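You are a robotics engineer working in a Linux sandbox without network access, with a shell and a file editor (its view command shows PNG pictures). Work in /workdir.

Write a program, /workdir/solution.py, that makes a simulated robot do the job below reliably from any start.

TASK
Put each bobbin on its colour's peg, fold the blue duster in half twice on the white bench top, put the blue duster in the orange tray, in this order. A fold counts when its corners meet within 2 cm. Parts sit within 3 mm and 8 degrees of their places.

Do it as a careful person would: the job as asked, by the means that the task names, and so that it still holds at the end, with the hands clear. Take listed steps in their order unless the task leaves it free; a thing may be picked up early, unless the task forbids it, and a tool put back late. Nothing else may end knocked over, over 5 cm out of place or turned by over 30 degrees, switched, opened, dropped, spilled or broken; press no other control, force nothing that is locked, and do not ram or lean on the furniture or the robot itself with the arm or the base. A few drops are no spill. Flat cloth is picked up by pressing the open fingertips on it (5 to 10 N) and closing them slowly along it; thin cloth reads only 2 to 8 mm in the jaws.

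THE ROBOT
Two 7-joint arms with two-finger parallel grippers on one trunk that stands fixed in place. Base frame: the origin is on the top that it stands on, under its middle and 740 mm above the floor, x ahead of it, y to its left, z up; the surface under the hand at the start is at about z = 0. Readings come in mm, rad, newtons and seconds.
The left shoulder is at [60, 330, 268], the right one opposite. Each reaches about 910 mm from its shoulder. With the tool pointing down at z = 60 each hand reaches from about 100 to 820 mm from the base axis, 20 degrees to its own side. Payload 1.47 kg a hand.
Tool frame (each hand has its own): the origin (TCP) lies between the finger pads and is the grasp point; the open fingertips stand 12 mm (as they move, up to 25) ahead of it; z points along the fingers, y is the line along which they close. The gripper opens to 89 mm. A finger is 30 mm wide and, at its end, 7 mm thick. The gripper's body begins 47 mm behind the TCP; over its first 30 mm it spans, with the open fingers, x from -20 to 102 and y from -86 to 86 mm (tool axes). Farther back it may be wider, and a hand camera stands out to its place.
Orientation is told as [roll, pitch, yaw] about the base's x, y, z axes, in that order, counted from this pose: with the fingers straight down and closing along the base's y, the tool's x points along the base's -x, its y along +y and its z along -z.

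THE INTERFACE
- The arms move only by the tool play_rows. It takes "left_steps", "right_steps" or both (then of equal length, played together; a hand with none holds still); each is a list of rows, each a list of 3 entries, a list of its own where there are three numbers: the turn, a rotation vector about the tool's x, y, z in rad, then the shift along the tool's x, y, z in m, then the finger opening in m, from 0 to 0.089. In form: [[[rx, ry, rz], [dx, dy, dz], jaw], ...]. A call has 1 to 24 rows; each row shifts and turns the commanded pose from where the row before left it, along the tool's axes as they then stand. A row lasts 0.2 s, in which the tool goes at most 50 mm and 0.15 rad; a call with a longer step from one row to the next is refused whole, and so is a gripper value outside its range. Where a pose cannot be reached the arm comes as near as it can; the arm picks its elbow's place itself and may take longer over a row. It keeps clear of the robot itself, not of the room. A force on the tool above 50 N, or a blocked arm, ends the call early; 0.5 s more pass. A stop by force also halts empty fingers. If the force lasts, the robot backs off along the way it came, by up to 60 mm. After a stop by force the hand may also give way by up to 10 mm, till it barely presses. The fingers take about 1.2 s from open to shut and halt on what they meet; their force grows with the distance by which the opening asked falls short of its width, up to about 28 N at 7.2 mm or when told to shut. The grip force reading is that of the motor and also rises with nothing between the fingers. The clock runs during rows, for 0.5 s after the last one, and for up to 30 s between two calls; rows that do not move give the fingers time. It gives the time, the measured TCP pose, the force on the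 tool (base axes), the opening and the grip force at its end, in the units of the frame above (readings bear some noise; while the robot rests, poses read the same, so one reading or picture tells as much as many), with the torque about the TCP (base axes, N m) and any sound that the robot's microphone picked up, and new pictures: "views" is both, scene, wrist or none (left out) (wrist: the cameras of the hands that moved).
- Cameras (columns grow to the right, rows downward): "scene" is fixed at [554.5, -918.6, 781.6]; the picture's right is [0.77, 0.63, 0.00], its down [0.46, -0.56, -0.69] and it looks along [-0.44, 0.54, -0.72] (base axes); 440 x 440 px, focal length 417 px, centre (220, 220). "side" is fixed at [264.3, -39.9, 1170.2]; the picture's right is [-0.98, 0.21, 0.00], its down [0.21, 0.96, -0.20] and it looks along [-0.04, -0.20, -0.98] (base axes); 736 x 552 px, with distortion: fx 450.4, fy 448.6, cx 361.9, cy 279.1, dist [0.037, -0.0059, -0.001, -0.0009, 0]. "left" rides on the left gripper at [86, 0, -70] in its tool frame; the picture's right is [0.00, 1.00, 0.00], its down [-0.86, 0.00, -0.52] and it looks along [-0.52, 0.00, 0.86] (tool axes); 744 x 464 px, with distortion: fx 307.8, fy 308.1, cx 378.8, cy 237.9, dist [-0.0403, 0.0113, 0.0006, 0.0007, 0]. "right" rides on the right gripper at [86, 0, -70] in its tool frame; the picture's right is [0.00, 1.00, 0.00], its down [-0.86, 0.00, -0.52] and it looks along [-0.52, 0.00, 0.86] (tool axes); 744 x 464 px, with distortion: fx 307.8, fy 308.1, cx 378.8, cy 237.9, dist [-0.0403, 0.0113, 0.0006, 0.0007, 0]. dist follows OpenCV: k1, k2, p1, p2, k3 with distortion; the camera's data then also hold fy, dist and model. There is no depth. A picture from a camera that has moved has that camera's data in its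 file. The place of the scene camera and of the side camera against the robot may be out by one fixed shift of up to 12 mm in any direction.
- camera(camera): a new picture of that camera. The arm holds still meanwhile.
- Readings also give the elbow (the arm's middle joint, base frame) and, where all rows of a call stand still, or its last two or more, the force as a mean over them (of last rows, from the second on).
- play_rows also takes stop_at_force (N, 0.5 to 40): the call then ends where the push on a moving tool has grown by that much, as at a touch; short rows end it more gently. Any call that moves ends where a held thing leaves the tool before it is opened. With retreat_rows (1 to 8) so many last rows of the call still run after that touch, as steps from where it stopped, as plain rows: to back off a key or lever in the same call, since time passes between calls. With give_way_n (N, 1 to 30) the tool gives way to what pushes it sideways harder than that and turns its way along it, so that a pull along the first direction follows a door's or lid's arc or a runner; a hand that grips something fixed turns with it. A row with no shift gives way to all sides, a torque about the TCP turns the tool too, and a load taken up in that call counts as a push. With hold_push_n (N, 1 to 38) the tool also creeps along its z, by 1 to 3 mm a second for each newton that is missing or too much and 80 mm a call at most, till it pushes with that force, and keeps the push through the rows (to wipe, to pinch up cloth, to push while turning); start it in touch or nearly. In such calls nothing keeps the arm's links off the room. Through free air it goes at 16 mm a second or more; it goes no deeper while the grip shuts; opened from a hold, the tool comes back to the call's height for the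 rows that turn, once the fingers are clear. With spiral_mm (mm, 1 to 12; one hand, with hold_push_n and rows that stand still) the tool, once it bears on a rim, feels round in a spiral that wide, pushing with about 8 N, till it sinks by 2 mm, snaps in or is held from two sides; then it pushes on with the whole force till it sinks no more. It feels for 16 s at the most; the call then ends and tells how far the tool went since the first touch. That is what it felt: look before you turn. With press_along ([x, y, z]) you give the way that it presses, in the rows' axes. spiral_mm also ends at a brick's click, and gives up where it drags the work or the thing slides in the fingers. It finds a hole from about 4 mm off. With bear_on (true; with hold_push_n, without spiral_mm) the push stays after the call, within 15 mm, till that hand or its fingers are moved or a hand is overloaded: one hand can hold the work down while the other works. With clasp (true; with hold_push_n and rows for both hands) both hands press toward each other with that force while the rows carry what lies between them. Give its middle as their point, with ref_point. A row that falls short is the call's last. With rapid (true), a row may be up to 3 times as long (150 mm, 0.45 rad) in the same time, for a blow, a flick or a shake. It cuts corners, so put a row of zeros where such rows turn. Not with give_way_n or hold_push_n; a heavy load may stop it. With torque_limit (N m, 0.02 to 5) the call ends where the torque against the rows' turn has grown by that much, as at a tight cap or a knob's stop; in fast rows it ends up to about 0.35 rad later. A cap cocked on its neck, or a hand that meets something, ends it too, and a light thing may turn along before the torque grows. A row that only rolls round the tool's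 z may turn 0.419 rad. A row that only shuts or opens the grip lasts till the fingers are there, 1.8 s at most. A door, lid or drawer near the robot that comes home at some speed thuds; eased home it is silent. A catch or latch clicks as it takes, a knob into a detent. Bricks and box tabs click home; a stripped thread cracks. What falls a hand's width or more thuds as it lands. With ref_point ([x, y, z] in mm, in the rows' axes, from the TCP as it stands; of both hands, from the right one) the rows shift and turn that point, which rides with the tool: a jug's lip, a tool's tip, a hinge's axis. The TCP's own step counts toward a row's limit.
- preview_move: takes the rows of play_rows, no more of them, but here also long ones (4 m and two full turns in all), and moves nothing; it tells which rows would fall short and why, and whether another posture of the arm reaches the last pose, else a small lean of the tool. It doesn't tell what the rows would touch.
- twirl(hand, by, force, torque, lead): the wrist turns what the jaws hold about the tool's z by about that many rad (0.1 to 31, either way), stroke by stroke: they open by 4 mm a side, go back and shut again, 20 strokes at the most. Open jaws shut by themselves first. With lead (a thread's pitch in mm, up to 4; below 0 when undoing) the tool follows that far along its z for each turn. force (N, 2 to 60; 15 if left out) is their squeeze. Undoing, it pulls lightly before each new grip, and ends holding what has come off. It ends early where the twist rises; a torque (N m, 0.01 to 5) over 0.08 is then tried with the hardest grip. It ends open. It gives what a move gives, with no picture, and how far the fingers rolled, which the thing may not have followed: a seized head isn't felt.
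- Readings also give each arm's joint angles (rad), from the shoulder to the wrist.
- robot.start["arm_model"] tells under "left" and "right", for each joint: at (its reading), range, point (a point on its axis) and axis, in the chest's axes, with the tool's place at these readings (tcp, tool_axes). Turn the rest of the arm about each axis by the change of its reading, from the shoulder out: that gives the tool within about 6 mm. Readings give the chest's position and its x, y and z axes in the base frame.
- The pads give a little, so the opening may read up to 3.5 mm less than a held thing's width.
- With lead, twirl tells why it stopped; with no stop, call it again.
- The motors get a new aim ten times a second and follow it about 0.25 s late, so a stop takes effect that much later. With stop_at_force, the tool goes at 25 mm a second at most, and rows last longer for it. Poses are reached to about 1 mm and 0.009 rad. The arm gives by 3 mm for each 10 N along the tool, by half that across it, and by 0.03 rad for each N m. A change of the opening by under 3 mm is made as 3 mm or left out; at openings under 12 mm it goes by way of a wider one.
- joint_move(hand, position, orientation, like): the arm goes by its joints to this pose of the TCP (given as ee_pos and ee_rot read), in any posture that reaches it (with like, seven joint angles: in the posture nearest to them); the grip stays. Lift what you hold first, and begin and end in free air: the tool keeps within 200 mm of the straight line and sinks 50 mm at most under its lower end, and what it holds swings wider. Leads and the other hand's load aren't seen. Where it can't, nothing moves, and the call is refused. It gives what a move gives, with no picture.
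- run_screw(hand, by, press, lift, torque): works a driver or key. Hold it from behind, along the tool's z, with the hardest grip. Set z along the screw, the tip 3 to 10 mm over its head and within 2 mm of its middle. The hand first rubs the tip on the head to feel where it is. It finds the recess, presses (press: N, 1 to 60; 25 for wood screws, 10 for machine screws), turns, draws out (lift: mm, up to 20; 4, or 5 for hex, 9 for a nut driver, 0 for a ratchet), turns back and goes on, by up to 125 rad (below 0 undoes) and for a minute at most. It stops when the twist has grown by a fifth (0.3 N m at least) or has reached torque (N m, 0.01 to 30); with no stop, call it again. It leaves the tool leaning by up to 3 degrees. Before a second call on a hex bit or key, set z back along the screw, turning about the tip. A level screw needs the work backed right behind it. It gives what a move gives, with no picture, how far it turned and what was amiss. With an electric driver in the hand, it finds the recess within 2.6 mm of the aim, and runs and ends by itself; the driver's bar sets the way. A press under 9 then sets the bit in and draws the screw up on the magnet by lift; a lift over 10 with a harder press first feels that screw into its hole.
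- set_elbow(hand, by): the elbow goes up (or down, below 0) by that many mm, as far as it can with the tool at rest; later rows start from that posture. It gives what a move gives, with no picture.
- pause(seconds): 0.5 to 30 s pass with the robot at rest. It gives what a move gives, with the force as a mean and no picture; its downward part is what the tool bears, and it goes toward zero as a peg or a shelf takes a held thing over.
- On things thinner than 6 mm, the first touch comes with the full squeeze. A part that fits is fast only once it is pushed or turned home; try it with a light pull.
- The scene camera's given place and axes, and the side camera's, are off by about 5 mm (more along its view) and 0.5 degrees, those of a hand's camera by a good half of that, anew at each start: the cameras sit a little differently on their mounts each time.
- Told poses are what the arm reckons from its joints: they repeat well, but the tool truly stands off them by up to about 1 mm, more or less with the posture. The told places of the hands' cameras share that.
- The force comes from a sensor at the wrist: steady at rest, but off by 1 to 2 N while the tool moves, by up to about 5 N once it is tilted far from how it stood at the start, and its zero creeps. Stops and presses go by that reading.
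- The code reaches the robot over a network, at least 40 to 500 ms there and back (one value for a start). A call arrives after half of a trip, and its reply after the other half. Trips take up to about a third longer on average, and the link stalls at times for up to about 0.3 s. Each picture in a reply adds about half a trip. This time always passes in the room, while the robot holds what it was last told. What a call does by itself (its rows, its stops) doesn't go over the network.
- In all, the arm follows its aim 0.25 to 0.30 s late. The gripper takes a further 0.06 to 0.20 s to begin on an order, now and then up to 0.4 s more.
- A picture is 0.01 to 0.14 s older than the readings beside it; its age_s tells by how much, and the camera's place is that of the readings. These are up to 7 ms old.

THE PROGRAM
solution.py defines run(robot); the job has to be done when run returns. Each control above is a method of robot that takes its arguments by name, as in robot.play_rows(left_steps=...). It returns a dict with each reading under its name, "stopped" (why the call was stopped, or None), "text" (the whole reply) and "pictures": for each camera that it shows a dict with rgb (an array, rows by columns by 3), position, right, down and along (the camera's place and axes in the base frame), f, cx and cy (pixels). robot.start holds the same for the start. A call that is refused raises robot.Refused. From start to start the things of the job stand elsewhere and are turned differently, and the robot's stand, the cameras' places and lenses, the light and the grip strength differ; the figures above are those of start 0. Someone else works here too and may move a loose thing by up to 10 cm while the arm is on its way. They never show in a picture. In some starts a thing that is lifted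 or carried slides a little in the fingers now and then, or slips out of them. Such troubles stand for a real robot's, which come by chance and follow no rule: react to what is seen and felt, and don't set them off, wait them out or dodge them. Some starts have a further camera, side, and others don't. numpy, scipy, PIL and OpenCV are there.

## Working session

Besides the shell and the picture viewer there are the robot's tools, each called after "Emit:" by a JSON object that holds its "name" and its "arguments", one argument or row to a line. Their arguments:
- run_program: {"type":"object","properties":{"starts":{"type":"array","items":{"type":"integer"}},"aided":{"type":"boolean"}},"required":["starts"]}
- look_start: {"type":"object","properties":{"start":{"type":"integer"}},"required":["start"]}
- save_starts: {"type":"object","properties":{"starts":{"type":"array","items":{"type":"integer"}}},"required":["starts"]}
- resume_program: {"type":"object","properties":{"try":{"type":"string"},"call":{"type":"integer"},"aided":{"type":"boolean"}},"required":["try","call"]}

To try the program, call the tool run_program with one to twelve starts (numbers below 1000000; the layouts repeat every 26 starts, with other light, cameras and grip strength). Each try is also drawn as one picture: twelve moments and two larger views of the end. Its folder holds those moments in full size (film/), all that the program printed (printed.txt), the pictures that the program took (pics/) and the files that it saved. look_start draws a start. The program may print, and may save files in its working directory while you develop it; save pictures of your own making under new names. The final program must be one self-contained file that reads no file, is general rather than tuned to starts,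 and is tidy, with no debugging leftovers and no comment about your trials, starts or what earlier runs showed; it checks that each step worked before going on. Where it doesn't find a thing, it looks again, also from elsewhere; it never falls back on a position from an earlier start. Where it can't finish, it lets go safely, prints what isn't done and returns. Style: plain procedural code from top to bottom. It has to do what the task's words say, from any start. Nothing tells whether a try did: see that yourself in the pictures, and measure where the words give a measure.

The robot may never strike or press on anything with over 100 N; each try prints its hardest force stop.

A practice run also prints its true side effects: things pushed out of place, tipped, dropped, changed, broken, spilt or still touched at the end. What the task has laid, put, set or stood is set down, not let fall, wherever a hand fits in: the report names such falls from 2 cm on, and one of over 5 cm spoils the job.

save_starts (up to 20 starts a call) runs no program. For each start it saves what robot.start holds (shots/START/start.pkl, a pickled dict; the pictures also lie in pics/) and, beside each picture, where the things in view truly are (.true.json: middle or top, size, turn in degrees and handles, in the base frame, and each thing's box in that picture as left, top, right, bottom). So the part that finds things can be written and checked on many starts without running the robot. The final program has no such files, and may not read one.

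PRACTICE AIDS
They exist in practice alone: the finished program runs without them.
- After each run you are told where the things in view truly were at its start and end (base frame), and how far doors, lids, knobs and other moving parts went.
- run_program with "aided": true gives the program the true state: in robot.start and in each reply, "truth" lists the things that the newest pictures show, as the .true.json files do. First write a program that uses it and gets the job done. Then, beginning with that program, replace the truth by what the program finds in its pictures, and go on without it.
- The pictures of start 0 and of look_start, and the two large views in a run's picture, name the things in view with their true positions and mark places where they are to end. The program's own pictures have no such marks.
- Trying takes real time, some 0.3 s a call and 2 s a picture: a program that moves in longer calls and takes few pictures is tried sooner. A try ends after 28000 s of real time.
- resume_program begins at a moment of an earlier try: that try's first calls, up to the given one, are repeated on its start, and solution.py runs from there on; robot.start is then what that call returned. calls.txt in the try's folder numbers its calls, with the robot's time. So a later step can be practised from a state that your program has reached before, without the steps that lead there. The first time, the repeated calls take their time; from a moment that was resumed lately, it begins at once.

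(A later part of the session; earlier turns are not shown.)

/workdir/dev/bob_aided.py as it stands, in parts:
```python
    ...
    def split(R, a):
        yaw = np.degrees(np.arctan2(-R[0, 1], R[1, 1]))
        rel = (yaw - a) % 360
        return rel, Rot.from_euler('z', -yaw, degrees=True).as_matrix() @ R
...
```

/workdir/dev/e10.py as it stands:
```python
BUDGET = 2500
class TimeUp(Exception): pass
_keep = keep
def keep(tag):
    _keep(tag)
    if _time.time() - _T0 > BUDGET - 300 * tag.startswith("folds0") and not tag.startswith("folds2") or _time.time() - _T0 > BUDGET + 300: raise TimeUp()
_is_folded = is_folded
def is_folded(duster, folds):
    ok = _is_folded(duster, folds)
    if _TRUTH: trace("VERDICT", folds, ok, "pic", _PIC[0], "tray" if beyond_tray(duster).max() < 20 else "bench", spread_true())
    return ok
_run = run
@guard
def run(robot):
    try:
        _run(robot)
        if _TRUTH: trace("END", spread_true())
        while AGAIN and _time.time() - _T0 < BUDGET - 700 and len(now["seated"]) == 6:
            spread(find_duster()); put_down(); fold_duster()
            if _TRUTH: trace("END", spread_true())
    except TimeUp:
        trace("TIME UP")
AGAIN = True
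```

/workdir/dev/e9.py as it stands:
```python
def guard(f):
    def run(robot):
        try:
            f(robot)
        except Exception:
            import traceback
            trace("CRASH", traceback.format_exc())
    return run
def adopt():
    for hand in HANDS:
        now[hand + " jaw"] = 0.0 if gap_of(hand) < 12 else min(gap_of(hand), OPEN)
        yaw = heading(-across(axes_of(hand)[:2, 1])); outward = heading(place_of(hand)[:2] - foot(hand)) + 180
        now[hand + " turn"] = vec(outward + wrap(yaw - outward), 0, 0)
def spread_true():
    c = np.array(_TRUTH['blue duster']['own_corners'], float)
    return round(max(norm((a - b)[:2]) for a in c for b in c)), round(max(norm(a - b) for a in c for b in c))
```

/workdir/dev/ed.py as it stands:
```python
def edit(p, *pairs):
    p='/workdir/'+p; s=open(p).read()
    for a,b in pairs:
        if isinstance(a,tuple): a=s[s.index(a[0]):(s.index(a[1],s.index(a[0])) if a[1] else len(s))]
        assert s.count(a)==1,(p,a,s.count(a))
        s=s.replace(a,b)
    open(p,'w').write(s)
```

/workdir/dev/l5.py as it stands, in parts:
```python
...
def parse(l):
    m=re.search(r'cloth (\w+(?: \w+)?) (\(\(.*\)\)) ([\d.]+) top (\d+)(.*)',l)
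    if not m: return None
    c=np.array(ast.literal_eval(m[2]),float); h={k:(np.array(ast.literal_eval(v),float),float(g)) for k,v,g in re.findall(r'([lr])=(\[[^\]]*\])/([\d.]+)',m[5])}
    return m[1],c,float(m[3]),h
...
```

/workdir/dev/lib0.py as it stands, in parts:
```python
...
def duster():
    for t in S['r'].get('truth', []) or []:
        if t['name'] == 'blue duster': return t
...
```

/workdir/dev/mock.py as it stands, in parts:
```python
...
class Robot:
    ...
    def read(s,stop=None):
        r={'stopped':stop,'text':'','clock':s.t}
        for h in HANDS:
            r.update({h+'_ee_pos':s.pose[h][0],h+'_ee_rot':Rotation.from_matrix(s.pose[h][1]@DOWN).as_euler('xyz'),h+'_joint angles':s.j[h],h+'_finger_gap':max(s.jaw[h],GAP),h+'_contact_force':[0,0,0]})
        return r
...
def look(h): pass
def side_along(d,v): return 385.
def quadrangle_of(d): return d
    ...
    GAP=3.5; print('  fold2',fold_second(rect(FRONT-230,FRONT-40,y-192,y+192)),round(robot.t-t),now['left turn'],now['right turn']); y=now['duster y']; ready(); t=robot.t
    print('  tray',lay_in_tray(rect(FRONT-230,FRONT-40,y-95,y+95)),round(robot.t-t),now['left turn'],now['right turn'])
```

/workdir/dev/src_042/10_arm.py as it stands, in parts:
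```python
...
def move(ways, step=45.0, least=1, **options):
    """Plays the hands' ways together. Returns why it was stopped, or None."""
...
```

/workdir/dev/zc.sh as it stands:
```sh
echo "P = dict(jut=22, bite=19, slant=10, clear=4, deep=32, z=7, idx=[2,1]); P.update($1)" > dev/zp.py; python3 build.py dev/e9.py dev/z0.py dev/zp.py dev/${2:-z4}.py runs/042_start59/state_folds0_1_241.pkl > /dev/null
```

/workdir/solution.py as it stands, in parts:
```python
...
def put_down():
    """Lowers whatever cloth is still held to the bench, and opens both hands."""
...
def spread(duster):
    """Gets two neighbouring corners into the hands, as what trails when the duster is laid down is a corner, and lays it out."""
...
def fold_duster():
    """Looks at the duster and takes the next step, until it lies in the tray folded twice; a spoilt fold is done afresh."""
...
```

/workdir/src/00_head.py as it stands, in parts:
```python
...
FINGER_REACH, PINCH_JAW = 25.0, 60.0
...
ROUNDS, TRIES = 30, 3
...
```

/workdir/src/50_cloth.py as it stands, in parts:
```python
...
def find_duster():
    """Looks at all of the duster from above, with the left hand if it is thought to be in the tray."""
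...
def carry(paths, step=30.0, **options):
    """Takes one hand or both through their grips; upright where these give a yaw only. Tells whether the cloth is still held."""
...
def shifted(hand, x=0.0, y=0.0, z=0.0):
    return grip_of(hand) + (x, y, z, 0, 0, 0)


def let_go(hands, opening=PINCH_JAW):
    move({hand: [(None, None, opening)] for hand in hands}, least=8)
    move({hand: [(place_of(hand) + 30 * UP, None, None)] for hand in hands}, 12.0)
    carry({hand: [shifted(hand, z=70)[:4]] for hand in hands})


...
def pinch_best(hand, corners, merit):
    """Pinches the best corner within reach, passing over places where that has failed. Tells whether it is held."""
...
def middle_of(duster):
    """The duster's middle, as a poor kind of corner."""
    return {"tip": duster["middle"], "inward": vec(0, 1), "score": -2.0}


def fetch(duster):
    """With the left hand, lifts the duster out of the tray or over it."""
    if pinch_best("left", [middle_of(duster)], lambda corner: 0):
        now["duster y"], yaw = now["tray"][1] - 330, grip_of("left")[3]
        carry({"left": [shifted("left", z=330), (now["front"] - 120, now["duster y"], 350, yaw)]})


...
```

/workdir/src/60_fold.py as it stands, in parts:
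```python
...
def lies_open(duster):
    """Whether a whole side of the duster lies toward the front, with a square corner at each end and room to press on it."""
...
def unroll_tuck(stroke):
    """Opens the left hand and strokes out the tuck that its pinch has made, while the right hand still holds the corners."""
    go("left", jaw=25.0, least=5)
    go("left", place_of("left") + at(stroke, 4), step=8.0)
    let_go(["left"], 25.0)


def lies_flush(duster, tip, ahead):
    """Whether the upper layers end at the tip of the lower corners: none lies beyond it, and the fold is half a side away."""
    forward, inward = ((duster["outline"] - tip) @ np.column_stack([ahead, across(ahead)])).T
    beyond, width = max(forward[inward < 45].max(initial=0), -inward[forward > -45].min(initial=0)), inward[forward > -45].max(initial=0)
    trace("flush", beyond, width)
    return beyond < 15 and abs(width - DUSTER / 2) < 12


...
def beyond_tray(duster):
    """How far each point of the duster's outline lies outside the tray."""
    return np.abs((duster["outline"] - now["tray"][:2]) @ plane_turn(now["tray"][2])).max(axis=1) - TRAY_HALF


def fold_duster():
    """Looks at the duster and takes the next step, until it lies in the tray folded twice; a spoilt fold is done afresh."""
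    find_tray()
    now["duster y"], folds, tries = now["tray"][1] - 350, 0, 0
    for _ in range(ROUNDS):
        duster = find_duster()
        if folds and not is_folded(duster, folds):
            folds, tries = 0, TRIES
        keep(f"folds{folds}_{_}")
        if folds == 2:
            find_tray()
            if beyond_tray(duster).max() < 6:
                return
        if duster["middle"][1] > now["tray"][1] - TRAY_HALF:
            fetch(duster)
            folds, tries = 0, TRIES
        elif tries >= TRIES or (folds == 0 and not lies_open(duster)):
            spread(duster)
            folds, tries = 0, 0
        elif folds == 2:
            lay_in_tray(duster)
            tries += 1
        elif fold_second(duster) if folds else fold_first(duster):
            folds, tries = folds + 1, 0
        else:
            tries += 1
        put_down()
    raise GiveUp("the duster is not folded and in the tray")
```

```bash
cd /workdir && cat > /tmp/e.py <<'EOF'
exec(open('dev/ed.py').read())
edit('src/60_fold.py',
 ('''        elif tries >= TRIES or (folds == 0 and not lies_open(duster)):''','''        elif tries >= TRIES or (folds == 0 and not lies_open(duster)) or (folds == 2 and beyond_tray(duster).min() < -20):'''))
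edit('src/50_cloth.py',
 ('''    if pinch_best("left", [middle_of(duster)], lambda corner: 0):''','''    if pinch_best("left", [middle_of(duster)] + duster["corners"], lambda corner: -corner["score"]):'''))
edit('dev/mock.py',
 ('def side_along(d,v): return 385.','def find_duster(): return None\ndef lies_flush(*a): return True'),
 ("    print('  tray'","    GAP=4.5; print('  tray'"))
EOF
python3 /tmp/e.py; cat dev/off.py | head -30; python3 dev/mock.py 0 5 4 15 24
```

```text
import sys, glob, json, pickle, os
src=''.join(open(f).read() for f in sorted(glob.glob('/workdir/src/*.py')))
def trace(*a): print(*a)
exec(src)
np.set_printoptions(precision=2,suppress=True,linewidth=200)
read_arm_model(pickle.load(open('/workdir/shots/0/start.pkl','rb')))
now['front']=500.0
def truth(i):
    T = {}
    for j in (i%26, i%26 + 26):
        for f in glob.glob(f'/workdir/shots/{j}/pics/*.true.json'):
            for t in json.load(open(f))['things']: T[t['name']] = t
    return T
def loadview(f, gap=89, corr=np.zeros(6)):
    c = json.load(open(f.replace('.png', '.json')))
    c['rgb'] = cv2.imread(f)[:, :, ::-1].copy()
    v = corrected(c, corr)
    if 'scene' in f or 'side' in f:
        v['free']=np.full(c['rgb'].shape[:2],255,np.uint8); return v
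    cam=np.array([[0,1,0],[-0.8554,0,-0.518],[-0.518,0,0.8554]]).T
    R=v['frame']@cam.T; p=v['place']-R@[86,0,-70]
    now['reading']={'right_ee_pos':p,'right_ee_rot':Rotation.from_matrix(R@DOWN).as_euler('xyz'),'right_finger_gap':gap}
    v['free']=free_of_fingers(v,'right'); v['tcp']=p; v['tool']=R
    return v
sys.path.insert(0,'/workdir')
from mont import mont
def load_state(run):
    f=sorted(glob.glob(run+'/state_*.pkl'))
    if f:
        s=pickle.load(open(f[0],'rb')); now.update({k:s[k] for k in ('front','holder','colours','left camera','right camera')})
layout 0 450.0 125.0 y -262.0
  fold1 True 52 [295. -45.   0.] [80. 45.  0.]
    ends r 10 [408, -21, 180]
    left l -19 [232, -253, 143] r -20 [434, -214, 60]
  fold2 True 60 [0. 0. 0.] [275. -45.   0.]
  tray None 50 [280. -45.  20.] [80. 45. 20.]
layout 5 500.0 175.0 y -212.0
  fold1 True 54 [305. -45.   0.] [80. 45.  0.]
    left l -50 [282, -237, 143] r -57 [484, -198, 60]
  fold2 True 60 [0. 0. 0.] [275. -45.   0.]
  tray None 50 [295. -45.  20.] [80. 45. 20.]
layout 4 500.0 275.0 y -112.0
  fold1 True 53 [280. -45.   0.] [80. 45.  0.]
    left l -50 [282, -237, 143] r -57 [484, -198, 60]
  fold2 True 60 [0. 0. 0.] [275. -45.   0.]
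  tray None 51 [295. -45.  20.] [80. 45. 20.]
layout 15 500.0 375.0 y -12.0
  fold1 True 51 [280. -45.   0.] [80. 45.  0.]
    left l -50 [282, -237, 143] r -57 [484, -198, 60]
  fold2 True 60 [0. 0. 0.] [275. -45.   0.]
  tray None 52 [295. -45.  20.] [80. 45. 20.]
layout 24 500.0 475.0 y 135.0
  fold1 True 56 [280. -45.   0.] [80. 45.  0.]
    left l -50 [282, -237, 143] r -57 [484, -198, 60]
  fold2 True 60 [0. 0. 0.] [275. -45.   0.]
  tray None 54 [295. -45.  20.] [80. 45. 20.]
```

```bash
cd /workdir && cat dev/prelude.py; cat dev/l5.py; cat dev/rel.py
```

```text
import time as _time, pickle as _pickle
np.set_printoptions(precision=1, suppress=True, linewidth=200)
_T0 = _time.time()
def _fmt(a):
    if isinstance(a, (float, np.floating)): return f"{a:.2f}"
    if isinstance(a, (tuple, list)): return "(" + ", ".join(_fmt(b) for b in a) + ")"
    if isinstance(a, dict): return "{" + ", ".join(f"{k}: {_fmt(b)}" for k, b in a.items()) + "}"
    return str(a)
def trace(*a):
    if a[0][0] == '?' and not a[1]: return
    with open('log.txt', 'a') as f:
        print(f"[{now['reading']['clock']:.0f}|{_time.time()-_T0:.0f}|c{_N[0]}]", *[_fmt(b) for b in a], file=f)
_N = [0]
_PIC = [0]
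_CLOCK = [0]
_STATES = []
_TRUTH = {}
class Spy:
    def __init__(self, robot): self.r = robot; self.start = robot.start; self.Refused = robot.Refused; self.note(robot.start)
    def note(self, r):
        for t in (r.get('truth') or []): _TRUTH[t['name']] = t
    def __getattr__(self, name):
        f = getattr(self.r, name)
        def g(*a, **k):
            r = f(*a, **k); _N[0] += 1; self.note(r)
            if r.get('stopped') and 'as much as was asked' not in str(r['stopped']):
                trace("STOPPED", name, r['stopped'][:110], *[r.get(h + x) for h in HANDS for x in ('_ee_pos', '_contact_force', '_joint angles')])
            if name == 'camera':
                _PIC[0] += 1
                with open('cams.txt', 'a') as c: print(_PIC[0], _N[0], k['camera'], gap_of('left'), gap_of('right'), file=c)
            if 'clock' in r: _CLOCK[0] = r['clock']
            return r
        return g
def truth_log(tag, colour):
    t = _TRUTH.get(colour + ' wire bobbin')
    if t: trace("   truth", tag, t['centre'], t.get('tilt'), "peg", peg_of(colour), "H", _TRUTH['bobbin holder']['centre'], _TRUTH['bobbin holder']['yaw'])
_begin = begin
def begin(robot): _begin(Spy(robot))
def cloth_truth():
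    now["robot"].camera(camera="side")
    return _TRUTH.get('blue duster')
def cloth_log(tag, duster=None, scene=False):
    if duster: trace("   seen", 'pic', _PIC[0], 'area %.2f' % (duster['area'] / DUSTER ** 2), [(c['tip'].round().astype(int).tolist(), round(c['score'], 2)) for c in duster['corners'][:4]])
    if 'truth' not in now["robot"].start: return
    if not duster: now["robot"].camera(camera="scene")
    d = _TRUTH.get('blue duster')
    trace("   cloth", tag, np.array(d['own_corners']).round().astype(int).tolist(), d['lies_open'], 'top', int(d['top_z']),
          *[f"{h[0]}={(place_of(h) + 25 * axes_of(h)[:, 2]).round().astype(int).tolist()}/{gap_of(h)}" for h in HANDS if now[h + ' jaw'] < 70])
def keep(tag):
    with open(f'state_{tag}_{_N[0]}.pkl', 'wb') as f:
        _pickle.dump({'_clock': _CLOCK[0], '_tag': tag, **{k: v for k, v in now.items() if k not in ('robot', 'reading', 'survey')}}, f)
    trace("KEPT", tag, _CLOCK[0])
def restore():
    import base64, zlib
    clock = now['reading']['clock']
    if clock < 1: return None
    states = [_pickle.loads(zlib.decompress(base64.b64decode(s))) for s in _STATES]
    state = min(states, key=lambda s: abs(s['_clock'] - clock))
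    trace("RESTORED", state['_tag'], state['_clock'], clock)
    now.update({k: v for k, v in state.items() if k[0] != '_'})
    return state['_tag']
"""one line per round"""
import sys,re,glob,ast,numpy as np
def parse(l):
    m=re.search(r'cloth (\w+(?: \w+)?) (\(\(.*\)\)) ([\d.]+) top (\d+)(.*)',l)
    if not m: return None
    c=np.array(ast.literal_eval(m[2]),float); h={k:(np.array(ast.literal_eval(v),float),float(g)) for k,v,g in re.findall(r'([lr])=(\[[^\]]*\])/([\d.]+)',m[5])}
    return m[1],c,float(m[3]),h
def held(c,h,k):
    if k not in h: return k+'-'
    d=np.linalg.norm(c-h[k][0],axis=1); return f"{k}{d.argmin()}:{d.min():.0f}"+('J' if h[k][1]>8 else '' if h[k][1]>0.5 else 'E')
def pairs(c):
    D=np.linalg.norm(c[:,None,:2]-c[None,:,:2],axis=2)
    return min(((D[0,1],D[2,3]),(D[0,3],D[1,2])),key=sum)
for s in sys.argv[1:]:
  for d in sorted(glob.glob(f'/workdir/runs/{s}*')):
    print('==',d.split('/')[-1]); out=''
    for l in open(d+'/log.txt'):
        p=parse(l); call=re.match(r'\[(\d+)\|\d+\|c(\d+)',l)
        if 'STOPPED' in l and out: out+=' !'+('slip' if 'left the tool' in l else 'stop')
        if 'CRASH' in l: out+=' CRASH'
        if 'KEPT folds' in l: out+=' F'+l.split('KEPT folds')[1][0]
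        if '] ends ' in l: out+=' e('+','.join('-' if x.endswith('None') else x.split(', ')[-1].split('.')[0] for x in re.findall(r': (None|\([^)]*\d)\)?',l))+')'
        if not p: continue
        tag,c,op,h=p
        if tag=='survey':
            if out: print(out)
            out=f"{call[1]}s c{call[2]} {op:.2f}"
        elif tag.startswith('pinched'): out+=' '+held(c,h,tag[8])
        elif tag=='hanging': out+=' H'
        elif tag=='taut': out+=f" T{np.linalg.norm(h['l'][0]-h['r'][0]):.0f}"
        elif tag=='spread': out+=' S'
        elif tag=='scooped': out+=' scoop['+' '.join(held(c,h,k) for k in h)+']'
        elif tag in('placed','left','in tray'): out+=' %s(%.0f,%.0f|%.0f)'%(tag,*pairs(c),np.linalg.norm(c[:,None,:2]-c[None,:,:2],axis=2).max())
    print(out)
import sys,re,glob,ast,numpy as np
exec(open('/workdir/dev/l5.py').read().split("for s in sys.argv")[0])
for s in sys.argv[1:]:
  for d in sorted(glob.glob(f'/workdir/runs/{s}_*')):
    P=[(p,l) for l in open(d+'/log.txt') for p in [parse(l)] if p]
    for k,((tag,c,op,h),l) in enumerate(P):
        if tag!='placed': continue
        nxt=[p for p,_ in P[k:] if p[0]=='survey']
        if not nxt or len(h)<2: continue
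        e=nxt[0][1]; sc=[p for p,_ in P[:k] if p[0]=='scooped'][-1]
        name=d.split('/')[-1].replace('start','')
        f=lambda a:'(%d,%d,%d)'%tuple(a)
        if len(sc[3])==2:
            out=''
            for hand,sg in (('l',1),('r',-1)):
                i=np.linalg.norm(sc[1]-sc[3][hand][0],axis=1).argmin(); g=h[hand][0]*[1,1,0]
                j=[j for j in np.argsort(np.linalg.norm((e-e[i])[:,:2],axis=1)) if j!=i][0]
                out+=f" {hand}: bite{f((sc[1][i]-sc[3][hand][0])*[1,sg,1])}/{h[hand][1]} up{f((e[i]-g)*[1,sg,1])} low{f((e[j]-g)*[1,sg,1]) if np.linalg.norm(e[j]-g)<90 else ''}"
            print('F1',name,out)
        else:
            o=np.argsort(np.linalg.norm(sc[1]-sc[3]['r'][0],axis=1)); g=h['r'][0]*[1,1,0]
            print('F2',name,'bite',*[f(sc[1][i]-sc[3]['r'][0]) for i in o[:2]],h['r'][1],'held',*[f(c[i]-g) for i in o[:2]],'up',*[f(e[i]-g) for i in o[:2]],'low',*[f(e[i]-g) for i in o[2:]])
```

```bash
cd /workdir && cat > /tmp/e.py <<'EOF'
exec(open('dev/ed.py').read())
edit('src/60_fold.py',
 ('''    let_go(["left"], 25.0)
''','''    carry({"left": [shifted("left", z=25), shifted("left", 0, 60, 45), shifted("left", 0, 200, 80)]})
'''))
edit('src/50_cloth.py',
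 ('''def let_go(hands, opening=PINCH_JAW):
    move({hand: [(None, None, opening)] for hand in hands}, least=8)''','''def let_go(hands):
    move({hand: [(None, None, PINCH_JAW)] for hand in hands}, least=8)'''))
EOF
python3 /tmp/e.py; grep -n "let_go(" src/*.py; python3 dev/mock.py 0 5 4 15 24; grep -h STOPPED runs/048*/log.txt | cut -c1-200
```

```text
src/50_cloth.py:86:def let_go(hands):
src/50_cloth.py:112:        let_go(holding)
src/50_cloth.py:162:        let_go([hand])
src/50_cloth.py:245:            let_go([hand])
src/50_cloth.py:276:        let_go(["right"])
src/50_cloth.py:341:    let_go(["right"])
layout 0 450.0 125.0 y -262.0
  fold1 True 52 [295. -45.   0.] [80. 45.  0.]
    ends r 10 [408, -21, 180]
  fold2 True 58 [0. 0. 0.] [275. -45.   0.]
  tray None 50 [280. -45.  20.] [80. 45. 20.]
layout 5 500.0 175.0 y -212.0
  fold1 True 54 [305. -45.   0.] [80. 45.  0.]
    left l 9 [282, -177, 88]
  fold2 True 58 [0. 0. 0.] [275. -45.   0.]
  tray None 50 [295. -45.  20.] [80. 45. 20.]
layout 4 500.0 275.0 y -112.0
  fold1 True 53 [280. -45.   0.] [80. 45.  0.]
    left l 9 [282, -177, 88]
  fold2 True 58 [0. 0. 0.] [275. -45.   0.]
  tray None 51 [295. -45.  20.] [80. 45. 20.]
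layout 15 500.0 375.0 y -12.0
  fold1 True 51 [280. -45.   0.] [80. 45.  0.]
    left l 9 [282, -177, 88]
  fold2 True 58 [0. 0. 0.] [275. -45.   0.]
  tray None 52 [295. -45.  20.] [80. 45. 20.]
layout 24 500.0 475.0 y 135.0
  fold1 True 56 [280. -45.   0.] [80. 45.  0.]
    left l 9 [282, -177, 88]
  fold2 True 58 [0. 0. 0.] [275. -45.   0.]
  tray None 54 [295. -45.  20.] [80. 45. 20.]
```

```bash
cd /workdir && python3 - <<'EOF'
s=open('dev/e9.py').read()
s=s.replace('BUDGET = 2500','BUDGET = 4000').replace('BUDGET - 700','BUDGET - 1100').replace('spread(find_duster()); put_down(); fold_duster()','fetch(find_duster()); put_down(); fold_duster()')
open('dev/e9.py','w').write(s)
EOF
tail -14 dev/e9.py; python3 build.py dev/e9.py dev/e10.py; python3 -m pyflakes solution.py 2>/dev/null | head; python3 - <<'EOF'
import ast,builtins
src=open('/workdir/solution.py').read()
t=ast.parse(src)
defined=set(dir(builtins))
for n in ast.walk(t):
    if isinstance(n,(ast.FunctionDef,ast.ClassDef)): defined.add(n.name)
    if isinstance(n,ast.Name) and isinstance(n.ctx,ast.Store): defined.add(n.id)
    if isinstance(n,ast.arg): defined.add(n.arg)
    if isinstance(n,ast.alias): defined.add((n.asname or n.name).split('.')[0])
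    if isinstance(n,ast.ExceptHandler) and n.name: defined.add(n.name)
print({n.id for n in ast.walk(t) if isinstance(n,ast.Name) and isinstance(n.ctx,ast.Load)}-defined)
EOF
cp -r src dev/src_049
```

```text
        try:
            f(robot)
        except Exception:
            import traceback
            trace("CRASH", traceback.format_exc())
    return run
def adopt():
    for hand in HANDS:
        now[hand + " jaw"] = 0.0 if gap_of(hand) < 12 else min(gap_of(hand), OPEN)
        yaw = heading(-across(axes_of(hand)[:2, 1])); outward = heading(place_of(hand)[:2] - foot(hand)) + 180
        now[hand + " turn"] = vec(outward + wrap(yaw - outward), 0, 0)
def spread_true():
    c = np.array(_TRUTH['blue duster']['own_corners'], float)
    return round(max(norm((a - b)[:2]) for a in c for b in c)), round(max(norm(a - b) for a in c for b in c))
1964 lines
set()
```

```bash
cd /workdir && python3 - <<'EOF'
s=open('dev/e10.py').read()
s=s.replace('BUDGET = 2500','BUDGET = 4000').replace('BUDGET - 700','BUDGET - 1100').replace('spread(find_duster()); put_down(); fold_duster()','fetch(find_duster()); put_down(); fold_duster()')
open('dev/e10.py','w').write(s)
EOF
cat dev/e10.py; python3 build.py dev/e9.py dev/e10.py; grep -c "def run" solution.py
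```

```text
BUDGET = 4000
class TimeUp(Exception): pass
_keep = keep
def keep(tag):
    _keep(tag)
    if _time.time() - _T0 > BUDGET - 300 * tag.startswith("folds0") and not tag.startswith("folds2") or _time.time() - _T0 > BUDGET + 300: raise TimeUp()
_is_folded = is_folded
def is_folded(duster, folds):
    ok = _is_folded(duster, folds)
    if _TRUTH: trace("VERDICT", folds, ok, "pic", _PIC[0], "tray" if beyond_tray(duster).max() < 20 else "bench", spread_true())
    return ok
_run = run
@guard
def run(robot):
    try:
        _run(robot)
        if _TRUTH: trace("END", spread_true())
        while AGAIN and _time.time() - _T0 < BUDGET - 1100 and len(now["seated"]) == 6:
            fetch(find_duster()); put_down(); fold_duster()
            if _TRUTH: trace("END", spread_true())
    except TimeUp:
        trace("TIME UP")
AGAIN = True
1964 lines
3
```

Emit:
{"name": "run_program", "arguments": {
  "starts": [130,131,133,136,145,146,150,151,152,153,154,155],
  "aided": true
}}

```text
start 130: the program ran to its end; ended at 1386 s after 826 calls; force stops 0; side effects: none; picture: runs/049_start130/film.png
truly, at the start (base frame, mm): bobbin holder middle [61.0, -539.0, 24.0], turned 91.0 degrees; red wire bobbin middle [276.0, -560.0, 23.0], turned 75.0 degrees; white wire bobbin middle [372.0, -533.0, 23.0], turned -3.0 degrees; green wire bobbin middle [382.0, -600.0, 23.0], turned 54.0 degrees; blue wire bobbin middle [393.0, -397.0, 23.0], turned 12.0 degrees; black wire bobbin middle [303.0, -465.0, 23.0], turned -161.0 degrees; yellow wire bobbin middle [319.0, -702.0, 23.0], turned 135.0 degrees; blue duster middle [256.0, -198.0, 19.0], its own corners [[223.0, -225.0, 1.0], [145.0, -143.0, 1.0], [313.0, -187.0, 1.0], [335.0, -334.0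, 1.0]], 29% lying open; white bench top top [110.0, -260.0, 0.0], turned 90.0 degrees; cloth tray top [260.0, 125.0, 4.0], turned 90.0 degrees; orange tray middle [260.0, 125.0, 14.0], turned 90.0 degrees
truly, at the end (base frame, mm): bobbin holder middle [60.0, -538.0, 24.0], turned 91.0 degrees; red wire bobbin middle [95.0, -606.0, 33.0], turned 39.0 degrees; white wire bobbin middle [94.0, -538.0, 33.0], turned -49.0 degrees; green wire bobbin middle [92.0, -470.0, 33.0], turned 32.0 degrees; blue wire bobbin middle [27.0, -608.0, 33.0], turned -74.0 degrees; black wire bobbin middle [26.0, -539.0, 33.0], turned 128.0 degrees; yellow wire bobbin middle [24.0, -471.0, 33.0], turned 87.0 degrees; blue duster middle [255.0, -220.0, 3.0], its own corners [[191.0, -417.0, 4.0], [440.0, -376.0, 1.0], [389.0, -13.0, 15.0], [159.0, -92.0, 2.0]], 74% lying open; white bench top top [110.0, -260.0, 0.0], turned 90.0 degrees; cloth tray top [260.0, 125.0, 4.0], turned 90.0 degrees

start 131: the program ran to its end; ended at 1375 s after 818 calls; force stops 0; side effects: none; picture: runs/049_start131/film.png
truly, at the start (base frame, mm): bobbin holder middle [31.0, -593.0, 24.0], turned 45.0 degrees; red wire bobbin middle [203.0, -560.0, 23.0], turned 157.0 degrees; white wire bobbin middle [184.0, -381.0, 23.0], turned 9.0 degrees; green wire bobbin middle [378.0, -744.0, 23.0], turned -34.0 degrees; blue wire bobbin middle [373.0, -549.0, 23.0], turned -57.0 degrees; black wire bobbin middle [344.0, -464.0, 23.0], turned -151.0 degrees; yellow wire bobbin middle [255.0, -734.0, 23.0], turned 75.0 degrees; blue duster middle [262.0, -216.0, 19.0], its own corners [[246.0, -262.0, 1.0], [156.0, -185.0, 1.0], [327.0, -204.0, 1.0], [399.0, -344.0, 1.0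]], 29% lying open; white bench top top [110.0, -260.0, 0.0], turned 90.0 degrees; cloth tray top [260.0, 125.0, 4.0], turned 90.0 degrees; orange tray middle [260.0, 125.0, 14.0], turned 90.0 degrees
truly, at the end (base frame, mm): bobbin holder middle [31.0, -593.0, 24.0], turned 45.0 degrees; red wire bobbin middle [7.0, -666.0, 33.0], turned 122.0 degrees; white wire bobbin middle [55.0, -617.0, 33.0], turned -58.0 degrees; green wire bobbin middle [103.0, -569.0, 33.0], turned -61.0 degrees; blue wire bobbin middle [-41.0, -618.0, 33.0], turned -130.0 degrees; black wire bobbin middle [7.0, -569.0, 33.0], turned 4.0 degrees; yellow wire bobbin middle [55.0, -521.0, 33.0], turned 48.0 degrees; blue duster middle [222.0, -259.0, 11.0], its own corners [[218.0, -93.0, 33.0], [176.0, -417.0, 1.0], [221.0, -334.0, 1.0], [210.0, -54.0, 9.0]], 41% lying open; white bench top top [110.0, -260.0, 0.0], turned 90.0 degrees; cloth tray top [260.0, 125.0, 4.0], turned 90.0 degrees

start 133: the program ran to its end; ended at 1444 s after 738 calls; force stops 0; side effects: none; picture: runs/049_start133/film.png
truly, at the start (base frame, mm): bobbin holder middle [25.0, -517.0, 24.0], turned 52.0 degrees; red wire bobbin middle [247.0, -567.0, 23.0], turned 81.0 degrees; white wire bobbin middle [378.0, -569.0, 23.0], turned 68.0 degrees; green wire bobbin middle [387.0, -497.0, 23.0], turned -112.0 degrees; blue wire bobbin middle [331.0, -741.0, 23.0], turned 96.0 degrees; black wire bobbin middle [280.0, -463.0, 23.0], turned -143.0 degrees; yellow wire bobbin middle [340.0, -669.0, 23.0], turned -1.0 degrees; blue duster middle [302.0, -249.0, 20.0], its own corners [[279.0, -280.0, 1.0], [196.0, -205.0, 1.0], [386.0, -241.0, 1.0], [389.0, -383.0, 1.0]],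 25% lying open; white bench top top [110.0, -260.0, 0.0], turned 90.0 degrees; cloth tray top [260.0, 125.0, 4.0], turned 90.0 degrees; orange tray middle [260.0, 125.0, 14.0], turned 90.0 degrees
truly, at the end (base frame, mm): bobbin holder middle [25.0, -510.0, 24.0], turned 51.0 degrees; red wire bobbin middle [9.0, -584.0, 33.0], turned 31.0 degrees; white wire bobbin middle [52.0, -532.0, 33.0], turned 13.0 degrees; green wire bobbin middle [95.0, -479.0, 33.0], turned -133.0 degrees; blue wire bobbin middle [-43.0, -542.0, 33.0], turned 36.0 degrees; black wire bobbin middle [-1.0, -489.0, 33.0], turned 138.0 degrees; yellow wire bobbin middle [42.0, -436.0, 33.0], turned -36.0 degrees; blue duster middle [377.0, -141.0, 5.0], its own corners [[470.0, -236.0, 0.0], [451.0, -232.0, 3.0], [477.0, -223.0, 17.0], [467.0, -229.0, 24.0]], 26% lying open; white bench top top [110.0, -260.0, 0.0], turned 90.0 degrees; cloth tray top [260.0, 125.0, 4.0], turned 90.0 degrees
Done: the bobbins are on their pegs, and the duster lies in the tray, folded twice.

start 136: the program ran to its end; ended at 1289 s after 793 calls; force stops 0; side effects: none; picture: runs/049_start136/film.png
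truly, at the start (base frame, mm): bobbin holder middle [65.0, -575.0, 24.0], turned -81.0 degrees; red wire bobbin middle [318.0, -352.0, 23.0], turned 164.0 degrees; white wire bobbin middle [199.0, -453.0, 23.0], turned 115.0 degrees; green wire bobbin middle [412.0, -632.0, 23.0], turned 101.0 degrees; blue wire bobbin middle [197.0, -535.0, 23.0], turned -91.0 degrees; black wire bobbin middle [240.0, -322.0, 23.0], turned -150.0 degrees; yellow wire bobbin middle [413.0, -450.0, 23.0], turned 79.0 degrees; blue duster middle [370.0, -168.0, 22.0], its own corners [[358.0, -209.0, 1.0], [272.0, -123.0, 1.0], [432.0, -167.0, 1.0], [373.0, -247.0, 14.0]], 21% lying open; white bench top top [160.0, -210.0, 0.0], turned 90.0 degrees; cloth tray top [310.0, 175.0, 4.0], turned 90.0 degrees; orange tray middle [310.0, 175.0, 14.0], turned 90.0 degrees
truly, at the end (base frame, mm): bobbin holder middle [66.0, -574.0, 24.0], turned -81.0 degrees; red wire bobbin middle [22.0, -513.0, 33.0], turned 67.0 degrees; white wire bobbin middle [32.0, -580.0, 33.0], turned 60.0 degrees; green wire bobbin middle [43.0, -647.0, 33.0], turned 49.0 degrees; blue wire bobbin middle [89.0, -502.0, 33.0], turned -117.0 degrees; black wire bobbin middle [100.0, -569.0, 33.0], turned 110.0 degrees; yellow wire bobbin middle [110.0, -637.0, 33.0], turned 17.0 degrees; blue duster middle [306.0, 174.0, 7.0], its own corners [[403.0, 79.0, 5.0], [398.0, 90.0, 9.0], [397.0, 89.0, 11.0], [404.0, 85.0, 5.0]], 26% lying open; white bench top top [160.0, -210.0, 0.0], turned 90.0 degrees; cloth tray top [310.0, 175.0, 4.0], turned 90.0 degrees; orange tray middle [310.0, 175.0, 14.0], turned 90.0 degrees
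Done: the bobbins are on their pegs, and the duster lies in the tray, folded twice.

start 145: the program ran to its end; ended at 370 s after 231 calls; force stops 0; side effects: none; picture: runs/049_start145/film.png
truly, at the start (base frame, mm): bobbin holder middle [37.0, -172.0, 24.0], turned 177.0 degrees; red wire bobbin middle [450.0, -150.0, 23.0], turned 56.0 degrees; white wire bobbin middle [348.0, -174.0, 23.0], turned -65.0 degrees; green wire bobbin middle [463.0, -498.0, 23.0], turned -85.0 degrees; blue wire bobbin middle [262.0, -433.0, 23.0], turned -79.0 degrees; black wire bobbin middle [283.0, -312.0, 23.0], turned -74.0 degrees; yellow wire bobbin middle [371.0, -435.0, 23.0], turned 89.0 degrees; blue duster middle [350.0, 18.0, 22.0], its own corners [[341.0, -5.0, 1.0], [232.0, 32.0, 8.0], [376.0, 26.0, 20.0], [421.0, -102.0, 1.0]], 21% lying open; white bench top top [160.0, -10.0, 0.0], turned 90.0 degrees; cloth tray top [310.0, 375.0, 4.0], turned 90.0 degrees
truly, at the end (base frame, mm): bobbin holder middle [37.0, -172.0, 24.0], turned 178.0 degrees; red wire bobbin middle [106.0, -141.0, 33.0], turned 108.0 degrees; white wire bobbin middle [39.0, -138.0, 33.0], turned -43.0 degrees; green wire bobbin middle [-29.0, -135.0, 33.0], turned 82.0 degrees; blue wire bobbin middle [190.0, -263.0, 21.0], turned -154.0 degrees; black wire bobbin middle [35.0, -206.0, 33.0], turned 16.0 degrees; yellow wire bobbin middle [-32.0, -203.0, 33.0], turned -131.0 degrees; blue duster middle [350.0, 18.0, 22.0], its own corners [[341.0, -5.0, 1.0], [232.0, 32.0, 8.0], [376.0, 26.0, 20.0], [421.0, -102.0, 1.0]], 21% lying open; white bench top top [160.0, -10.0, 0.0], turned 90.0 degrees; cloth tray top [310.0, 375.0, 4.0], turned 90.0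 degrees; orange tray middle [310.0, 375.0, 14.0], turned 90.0 degrees
Stopped, as these bobbins are not on their pegs: blue. Not done: the blue bobbin on its peg, the duster folded twice and in the tray

start 146: the program ran to its end; ended at 604 s after 422 calls; force stops 0; side effects: bobbin blue on the floor; picture: runs/049_start146/film.png
truly, at the start (base frame, mm): bobbin holder middle [50.0, -543.0, 24.0], turned 74.0 degrees; red wire bobbin middle [392.0, -742.0, 23.0], turned -68.0 degrees; white wire bobbin middle [408.0, -397.0, 23.0], turned -67.0 degrees; green wire bobbin middle [273.0, -425.0, 23.0], turned 112.0 degrees; blue wire bobbin middle [311.0, -599.0, 23.0], turned 96.0 degrees; black wire bobbin middle [345.0, -500.0, 23.0], turned 0.0 degrees; yellow wire bobbin middle [246.0, -550.0, 23.0], turned -170.0 degrees; blue duster middle [304.0, -204.0, 20.0], its own corners [[287.0, -232.0, 1.0], [206.0, -141.0, 1.0], [358.0, -208.0, 1.0], [388.0, -369.0, 1.0]], 28% lying open; white bench top top [110.0, -260.0, 0.0], turned 90.0 degrees; cloth tray top [260.0, 125.0, 4.0], turned 90.0 degrees; orange tray middle [260.0, 125.0, 14.0], turned 90.0 degrees
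truly, at the end (base frame, mm): bobbin holder middle [50.0, -543.0, 24.0], turned 74.0 degrees; red wire bobbin middle [63.0, -618.0, 33.0], turned -106.0 degrees; white wire bobbin middle [82.0, -553.0, 33.0], turned -141.0 degrees; green wire bobbin middle [102.0, -487.0, 33.0], turned 25.0 degrees; blue wire bobbin middle [223.0, -1116.0, -719.0], turned -10.0 degrees; black wire bobbin middle [17.0, -534.0, 33.0], turned -69.0 degrees; yellow wire bobbin middle [36.0, -468.0, 33.0], turned 136.0 degrees; blue duster middle [304.0, -204.0, 20.0], its own corners [[287.0, -232.0, 1.0], [206.0, -141.0, 1.0], [358.0, -208.0, 1.0], [388.0, -369.0, 1.0]], 28% lying open; white bench top top [110.0, -260.0, 0.0], turned 90.0 degrees; cloth tray top [260.0, 125.0, 4.0], turned 90.0 degrees
Stopped, as these bobbins are not on their pegs: blue. Not done: the blue bobbin on its peg, the duster folded twice and in the tray

start 150: the program ran to its end; ended at 1246 s after 739 calls; force stops 0; side effects: none; picture: runs/049_start150/film.png
truly, at the start (base frame, mm): bobbin holder middle [53.0, -534.0, 24.0], turned 19.0 degrees; red wire bobbin middle [400.0, -339.0, 23.0], turned 170.0 degrees; white wire bobbin middle [322.0, -575.0, 23.0], turned -77.0 degrees; green wire bobbin middle [395.0, -538.0, 23.0], turned -20.0 degrees; blue wire bobbin middle [373.0, -458.0, 23.0], turned 87.0 degrees; black wire bobbin middle [228.0, -489.0, 23.0], turned -27.0 degrees; yellow wire bobbin middle [280.0, -701.0, 23.0], turned -55.0 degrees; blue duster middle [287.0, -224.0, 21.0], its own corners [[247.0, -254.0, 4.0], [201.0, -145.0, 2.0], [365.0, -256.0, 1.0], [353.0, -367.0, 1.0]], 26% lying open; white bench top top [110.0, -260.0, 0.0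], turned 90.0 degrees; cloth tray top [260.0, 125.0, 4.0], turned 90.0 degrees; orange tray middle [260.0, 125.0, 14.0], turned 90.0 degrees
truly, at the end (base frame, mm): bobbin holder middle [52.0, -534.0, 24.0], turned 19.0 degrees; red wire bobbin middle [-1.0, -588.0, 33.0], turned 67.0 degrees; white wire bobbin middle [63.0, -566.0, 33.0], turned -138.0 degrees; green wire bobbin middle [128.0, -545.0, 33.0], turned -61.0 degrees; blue wire bobbin middle [-23.0, -523.0, 33.0], turned -3.0 degrees; black wire bobbin middle [42.0, -502.0, 33.0], turned -80.0 degrees; yellow wire bobbin middle [106.0, -479.0, 33.0], turned -68.0 degrees; blue duster middle [273.0, -222.0, 5.0], its own corners [[213.0, -403.0, 5.0], [479.0, -372.0, 2.0], [407.0, -15.0, 1.0], [197.0, -88.0, 5.0]], 74% lying open; white bench top top [110.0, -260.0, 0.0], turned 90.0 degrees; cloth tray top [260.0, 125.0, 4.0], turned 90.0 degrees
Done: the bobbins are on their pegs, and the duster lies in the tray, folded twice.

start 151: the program ran to its end; ended at 1372 s after 791 calls; force stops 0; side effects: none; picture: runs/049_start151/film.png
truly, at the start (base frame, mm): bobbin holder middle [20.0, -535.0, 24.0], turned 27.0 degrees; red wire bobbin middle [313.0, -827.0, 23.0], turned 10.0 degrees; white wire bobbin middle [327.0, -435.0, 23.0], turned 161.0 degrees; green wire bobbin middle [365.0, -717.0, 23.0], turned -110.0 degrees; blue wire bobbin middle [286.0, -640.0, 23.0], turned 171.0 degrees; black wire bobbin middle [253.0, -487.0, 23.0], turned 32.0 degrees; yellow wire bobbin middle [388.0, -553.0, 23.0], turned 41.0 degrees; blue duster middle [228.0, -220.0, 22.0], its own corners [[225.0, -241.0, 1.0], [121.0, -198.0, 7.0], [276.0, -209.0,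 15.0], [313.0, -351.0, 6.0]], 20% lying open; white bench top top [110.0, -260.0, 0.0], turned 90.0 degrees; cloth tray top [260.0, 125.0, 4.0], turned 90.0 degrees; orange tray middle [260.0, 125.0, 14.0], turned 90.0 degrees
truly, at the end (base frame, mm): bobbin holder middle [20.0, -535.0, 24.0], turned 27.0 degrees; red wire bobbin middle [-25.0, -596.0, 33.0], turned -34.0 degrees; white wire bobbin middle [36.0, -565.0, 33.0], turned 136.0 degrees; green wire bobbin middle [96.0, -534.0, 33.0], turned -138.0 degrees; blue wire bobbin middle [-56.0, -536.0, 33.0], turned 126.0 degrees; black wire bobbin middle [5.0, -505.0, 33.0], turned -36.0 degrees; yellow wire bobbin middle [65.0, -473.0, 33.0], turned -12.0 degrees; blue duster middle [187.0, -345.0, 6.0], its own corners [[184.0, -85.0, 2.0], [191.0, -427.0, 32.0], [355.0, -531.0, 13.0], [207.0, -420.0, 16.0]], 35% lying open; white bench top top [110.0, -260.0, 0.0], turned 90.0 degrees; cloth tray top [260.0, 125.0, 4.0], turned 90.0 degrees
Done: the bobbins are on their pegs, and the duster lies in the tray, folded twice.

start 152: the program ran to its end; ended at 1364 s after 4359 calls; force stops 0; side effects: none; picture: runs/049_start152/film.png
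truly, at the start (base frame, mm): bobbin holder middle [85.0, -573.0, 24.0], turned -124.0 degrees; red wire bobbin middle [313.0, -521.0, 23.0], turned 109.0 degrees; white wire bobbin middle [447.0, -532.0, 23.0], turned 90.0 degrees; green wire bobbin middle [170.0, -367.0, 23.0], turned -73.0 degrees; blue wire bobbin middle [449.0, -712.0, 23.0], turned -104.0 degrees; black wire bobbin middle [392.0, -593.0, 23.0], turned 82.0 degrees; yellow wire bobbin middle [460.0, -636.0, 23.0], turned -7.0 degrees; blue duster middle [344.0, -152.0, 21.0], its own corners [[330.0, -182.0, 1.0], [218.0, -113.0, 1.0], [418.0, -135.0, 1.0], [458.0, -275.0, 9.0]], 24% lying open; white bench top top [160.0, -210.0, 0.0], turned 90.0 degrees; cloth tray top [310.0, 175.0, 4.0], turned 90.0 degrees; orange tray middle [310.0, 175.0, 14.0], turned 90.0 degrees
truly, at the end (base frame, mm): bobbin holder middle [85.0, -573.0, 24.0], turned -124.0 degrees; red wire bobbin middle [334.0, -460.0, 23.0], turned -41.0 degrees; white wire bobbin middle [447.0, -532.0, 23.0], turned 90.0 degrees; green wire bobbin middle [170.0, -367.0, 23.0], turned -73.0 degrees; blue wire bobbin middle [449.0, -712.0, 23.0], turned -104.0 degrees; black wire bobbin middle [392.0, -593.0, 23.0], turned 82.0 degrees; yellow wire bobbin middle [460.0, -636.0, 23.0], turned -7.0 degrees; blue duster middle [344.0, -152.0, 21.0], its own corners [[330.0, -182.0, 1.0], [218.0, -113.0, 1.0], [418.0, -135.0, 1.0], [458.0, -275.0, 9.0]], 24% lying open; white bench top top [160.0, -210.0, 0.0], turned 90.0 degrees; cloth tray top [310.0, 175.0, 4.0], turned 90.0 degrees
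Stopped, as there is no place to set the red bobbin down. Not done: the red bobbin on its peg, the yellow bobbin on its peg, the green bobbin on its peg, the blue bobbin on its peg, the white bobbin on its peg, the black bobbin on its peg, the duster folded twice and in the tray

start 153: the program ran to its end; ended at 1411 s after 761 calls; force stops 0; side effects: cloth tray was pushed out of place; picture: runs/049_start153/film.png
truly, at the start (base frame, mm): bobbin holder middle [67.0, -500.0, 24.0], turned 22.0 degrees; red wire bobbin middle [311.0, -589.0, 23.0], turned 86.0 degrees; white wire bobbin middle [183.0, -684.0, 23.0], turned 5.0 degrees; green wire bobbin middle [376.0, -726.0, 23.0], turned -80.0 degrees; blue wire bobbin middle [481.0, -370.0, 23.0], turned 137.0 degrees; black wire bobbin middle [342.0, -508.0, 23.0], turned -2.0 degrees; yellow wire bobbin middle [440.0, -572.0, 23.0], turned -138.0 degrees; blue duster middle [249.0, -192.0, 20.0], its own corners [[222.0, -210.0, 1.0], [175.0, -107.0, 1.0], [315.0, -211.0, 1.0], [229.0, -334.0, 1.0]], 25% lying open; white bench top top [160.0, -210.0, 0.0], turned 90.0 degrees; cloth tray top [310.0, 175.0, 4.0], turned 90.0 degrees; orange tray middle [310.0, 175.0, 14.0], turned 90.0 degrees
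truly, at the end (base frame, mm): bobbin holder middle [67.0, -500.0, 24.0], turned 22.0 degrees; red wire bobbin middle [16.0, -558.0, 33.0], turned 31.0 degrees; white wire bobbin middle [80.0, -532.0, 33.0], turned -9.0 degrees; green wire bobbin middle [142.0, -506.0, 33.0], turned -94.0 degrees; blue wire bobbin middle [-9.0, -495.0, 33.0], turned 31.0 degrees; black wire bobbin middle [53.0, -469.0, 33.0], turned -61.0 degrees; yellow wire bobbin middle [117.0, -443.0, 33.0], turned -168.0 degrees; blue duster middle [301.0, -224.0, 4.0], its own corners [[240.0, -30.0, 33.0], [471.0, -55.0, 11.0], [459.0, -429.0, 11.0], [241.0, -387.0, 2.0]], 74% lying open; white bench top top [160.0, -210.0, 0.0], turned 90.0 degrees; cloth tray top [295.0, 98.0, 4.0], turned 82.0 degrees

start 154: the program ran to its end; ended at 1438 s after 829 calls; force stops 0; side effects: none; picture: runs/049_start154/film.png
truly, at the start (base frame, mm): bobbin holder middle [188.0, -115.0, 24.0], turned -6.0 degrees; red wire bobbin middle [442.0, -328.0, 23.0], turned -144.0 degrees; white wire bobbin middle [371.0, -118.0, 23.0], turned -110.0 degrees; green wire bobbin middle [221.0, -339.0, 23.0], turned -69.0 degrees; blue wire bobbin middle [316.0, -249.0, 23.0], turned 134.0 degrees; black wire bobbin middle [409.0, -201.0, 23.0], turned -172.0 degrees; yellow wire bobbin middle [318.0, -343.0, 23.0], turned -85.0 degrees; blue duster middle [355.0, 122.0, 21.0], its own corners [[334.0, 92.0, 1.0], [254.0, 175.0, 1.0], [418.0, 119.0, 1.0], [441.0, -18.0, 9.0]], 24% lying open; white bench top top [160.0, 90.0, 0.0], turned 90.0 degrees; cloth tray top [310.0, 475.0, 4.0], turned 90.0 degrees
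truly, at the end (base frame, mm): bobbin holder middle [189.0, -117.0, 24.0], turned -6.0 degrees; red wire bobbin middle [118.0, -144.0, 33.0], turned -73.0 degrees; white wire bobbin middle [186.0, -151.0, 33.0], turned -90.0 degrees; green wire bobbin middle [253.0, -158.0, 33.0], turned -57.0 degrees; blue wire bobbin middle [125.0, -77.0, 33.0], turned -169.0 degrees; black wire bobbin middle [192.0, -83.0, 33.0], turned -131.0 degrees; yellow wire bobbin middle [260.0, -90.0, 33.0], turned -32.0 degrees; blue duster middle [285.0, 143.0, 3.0], its own corners [[463.0, 318.0, 8.0], [410.0, -42.0, 16.0], [241.0, -14.0, 14.0], [229.0, 308.0, 2.0]], 70% lying open; white bench top top [160.0, 90.0, 0.0], turned 90.0 degrees; cloth tray top [310.0, 476.0, 4.0], turned 90.0 degrees; orange tray middle [310.0, 476.0, 14.0], turned 90.0 degrees
Done: the bobbins are on their pegs, and the duster lies in the tray, folded twice.

start 155: the program ran to its end; ended at 1392 s after 756 calls; force stops 0; side effects: cloth tray was pushed out of place; picture: runs/049_start155/film.png
truly, at the start (base frame, mm): bobbin holder middle [150.0, -571.0, 24.0], turned -28.0 degrees; red wire bobbin middle [337.0, -559.0, 23.0], turned 73.0 degrees; white wire bobbin middle [310.0, -372.0, 23.0], turned -168.0 degrees; green wire bobbin middle [340.0, -444.0, 23.0], turned -124.0 degrees; blue wire bobbin middle [343.0, -710.0, 23.0], turned -96.0 degrees; black wire bobbin middle [410.0, -491.0, 23.0], turned -163.0 degrees; yellow wire bobbin middle [445.0, -577.0, 23.0], turned -99.0 degrees; blue duster middle [291.0, -176.0, 19.0], its own corners [[282.0, -215.0, 1.0], [165.0, -181.0, 3.0], [344.0, -150.0, 5.0], [411.0, -288.0, 1.0]], 26% lying open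; white bench top top [160.0, -210.0, 0.0], turned 90.0 degrees; cloth tray top [310.0, 175.0, 4.0], turned 90.0 degrees; orange tray middle [310.0, 175.0, 14.0], turned 90.0 degrees
truly, at the end (base frame, mm): bobbin holder middle [150.0, -571.0, 24.0], turned -28.0 degrees; red wire bobbin middle [74.0, -569.0, 33.0], turned 15.0 degrees; white wire bobbin middle [134.0, -601.0, 33.0], turned 127.0 degrees; green wire bobbin middle [194.0, -633.0, 33.0], turned -168.0 degrees; blue wire bobbin middle [106.0, -509.0, 33.0], turned -115.0 degrees; black wire bobbin middle [166.0, -541.0, 33.0], turned 155.0 degrees; yellow wire bobbin middle [227.0, -574.0, 33.0], turned -122.0 degrees; blue duster middle [428.0, -191.0, 4.0], its own corners [[500.0, -385.0, 13.0], [535.0, -13.0, -7.0], [533.0, -4.0, -20.0], [502.0, -383.0, 1.0]], 46% lying open; white bench top top [160.0, -210.0, 0.0], turned 90.0 degrees; cloth tray top [317.0, 106.0, 4.0], turned 90.0 degrees
```

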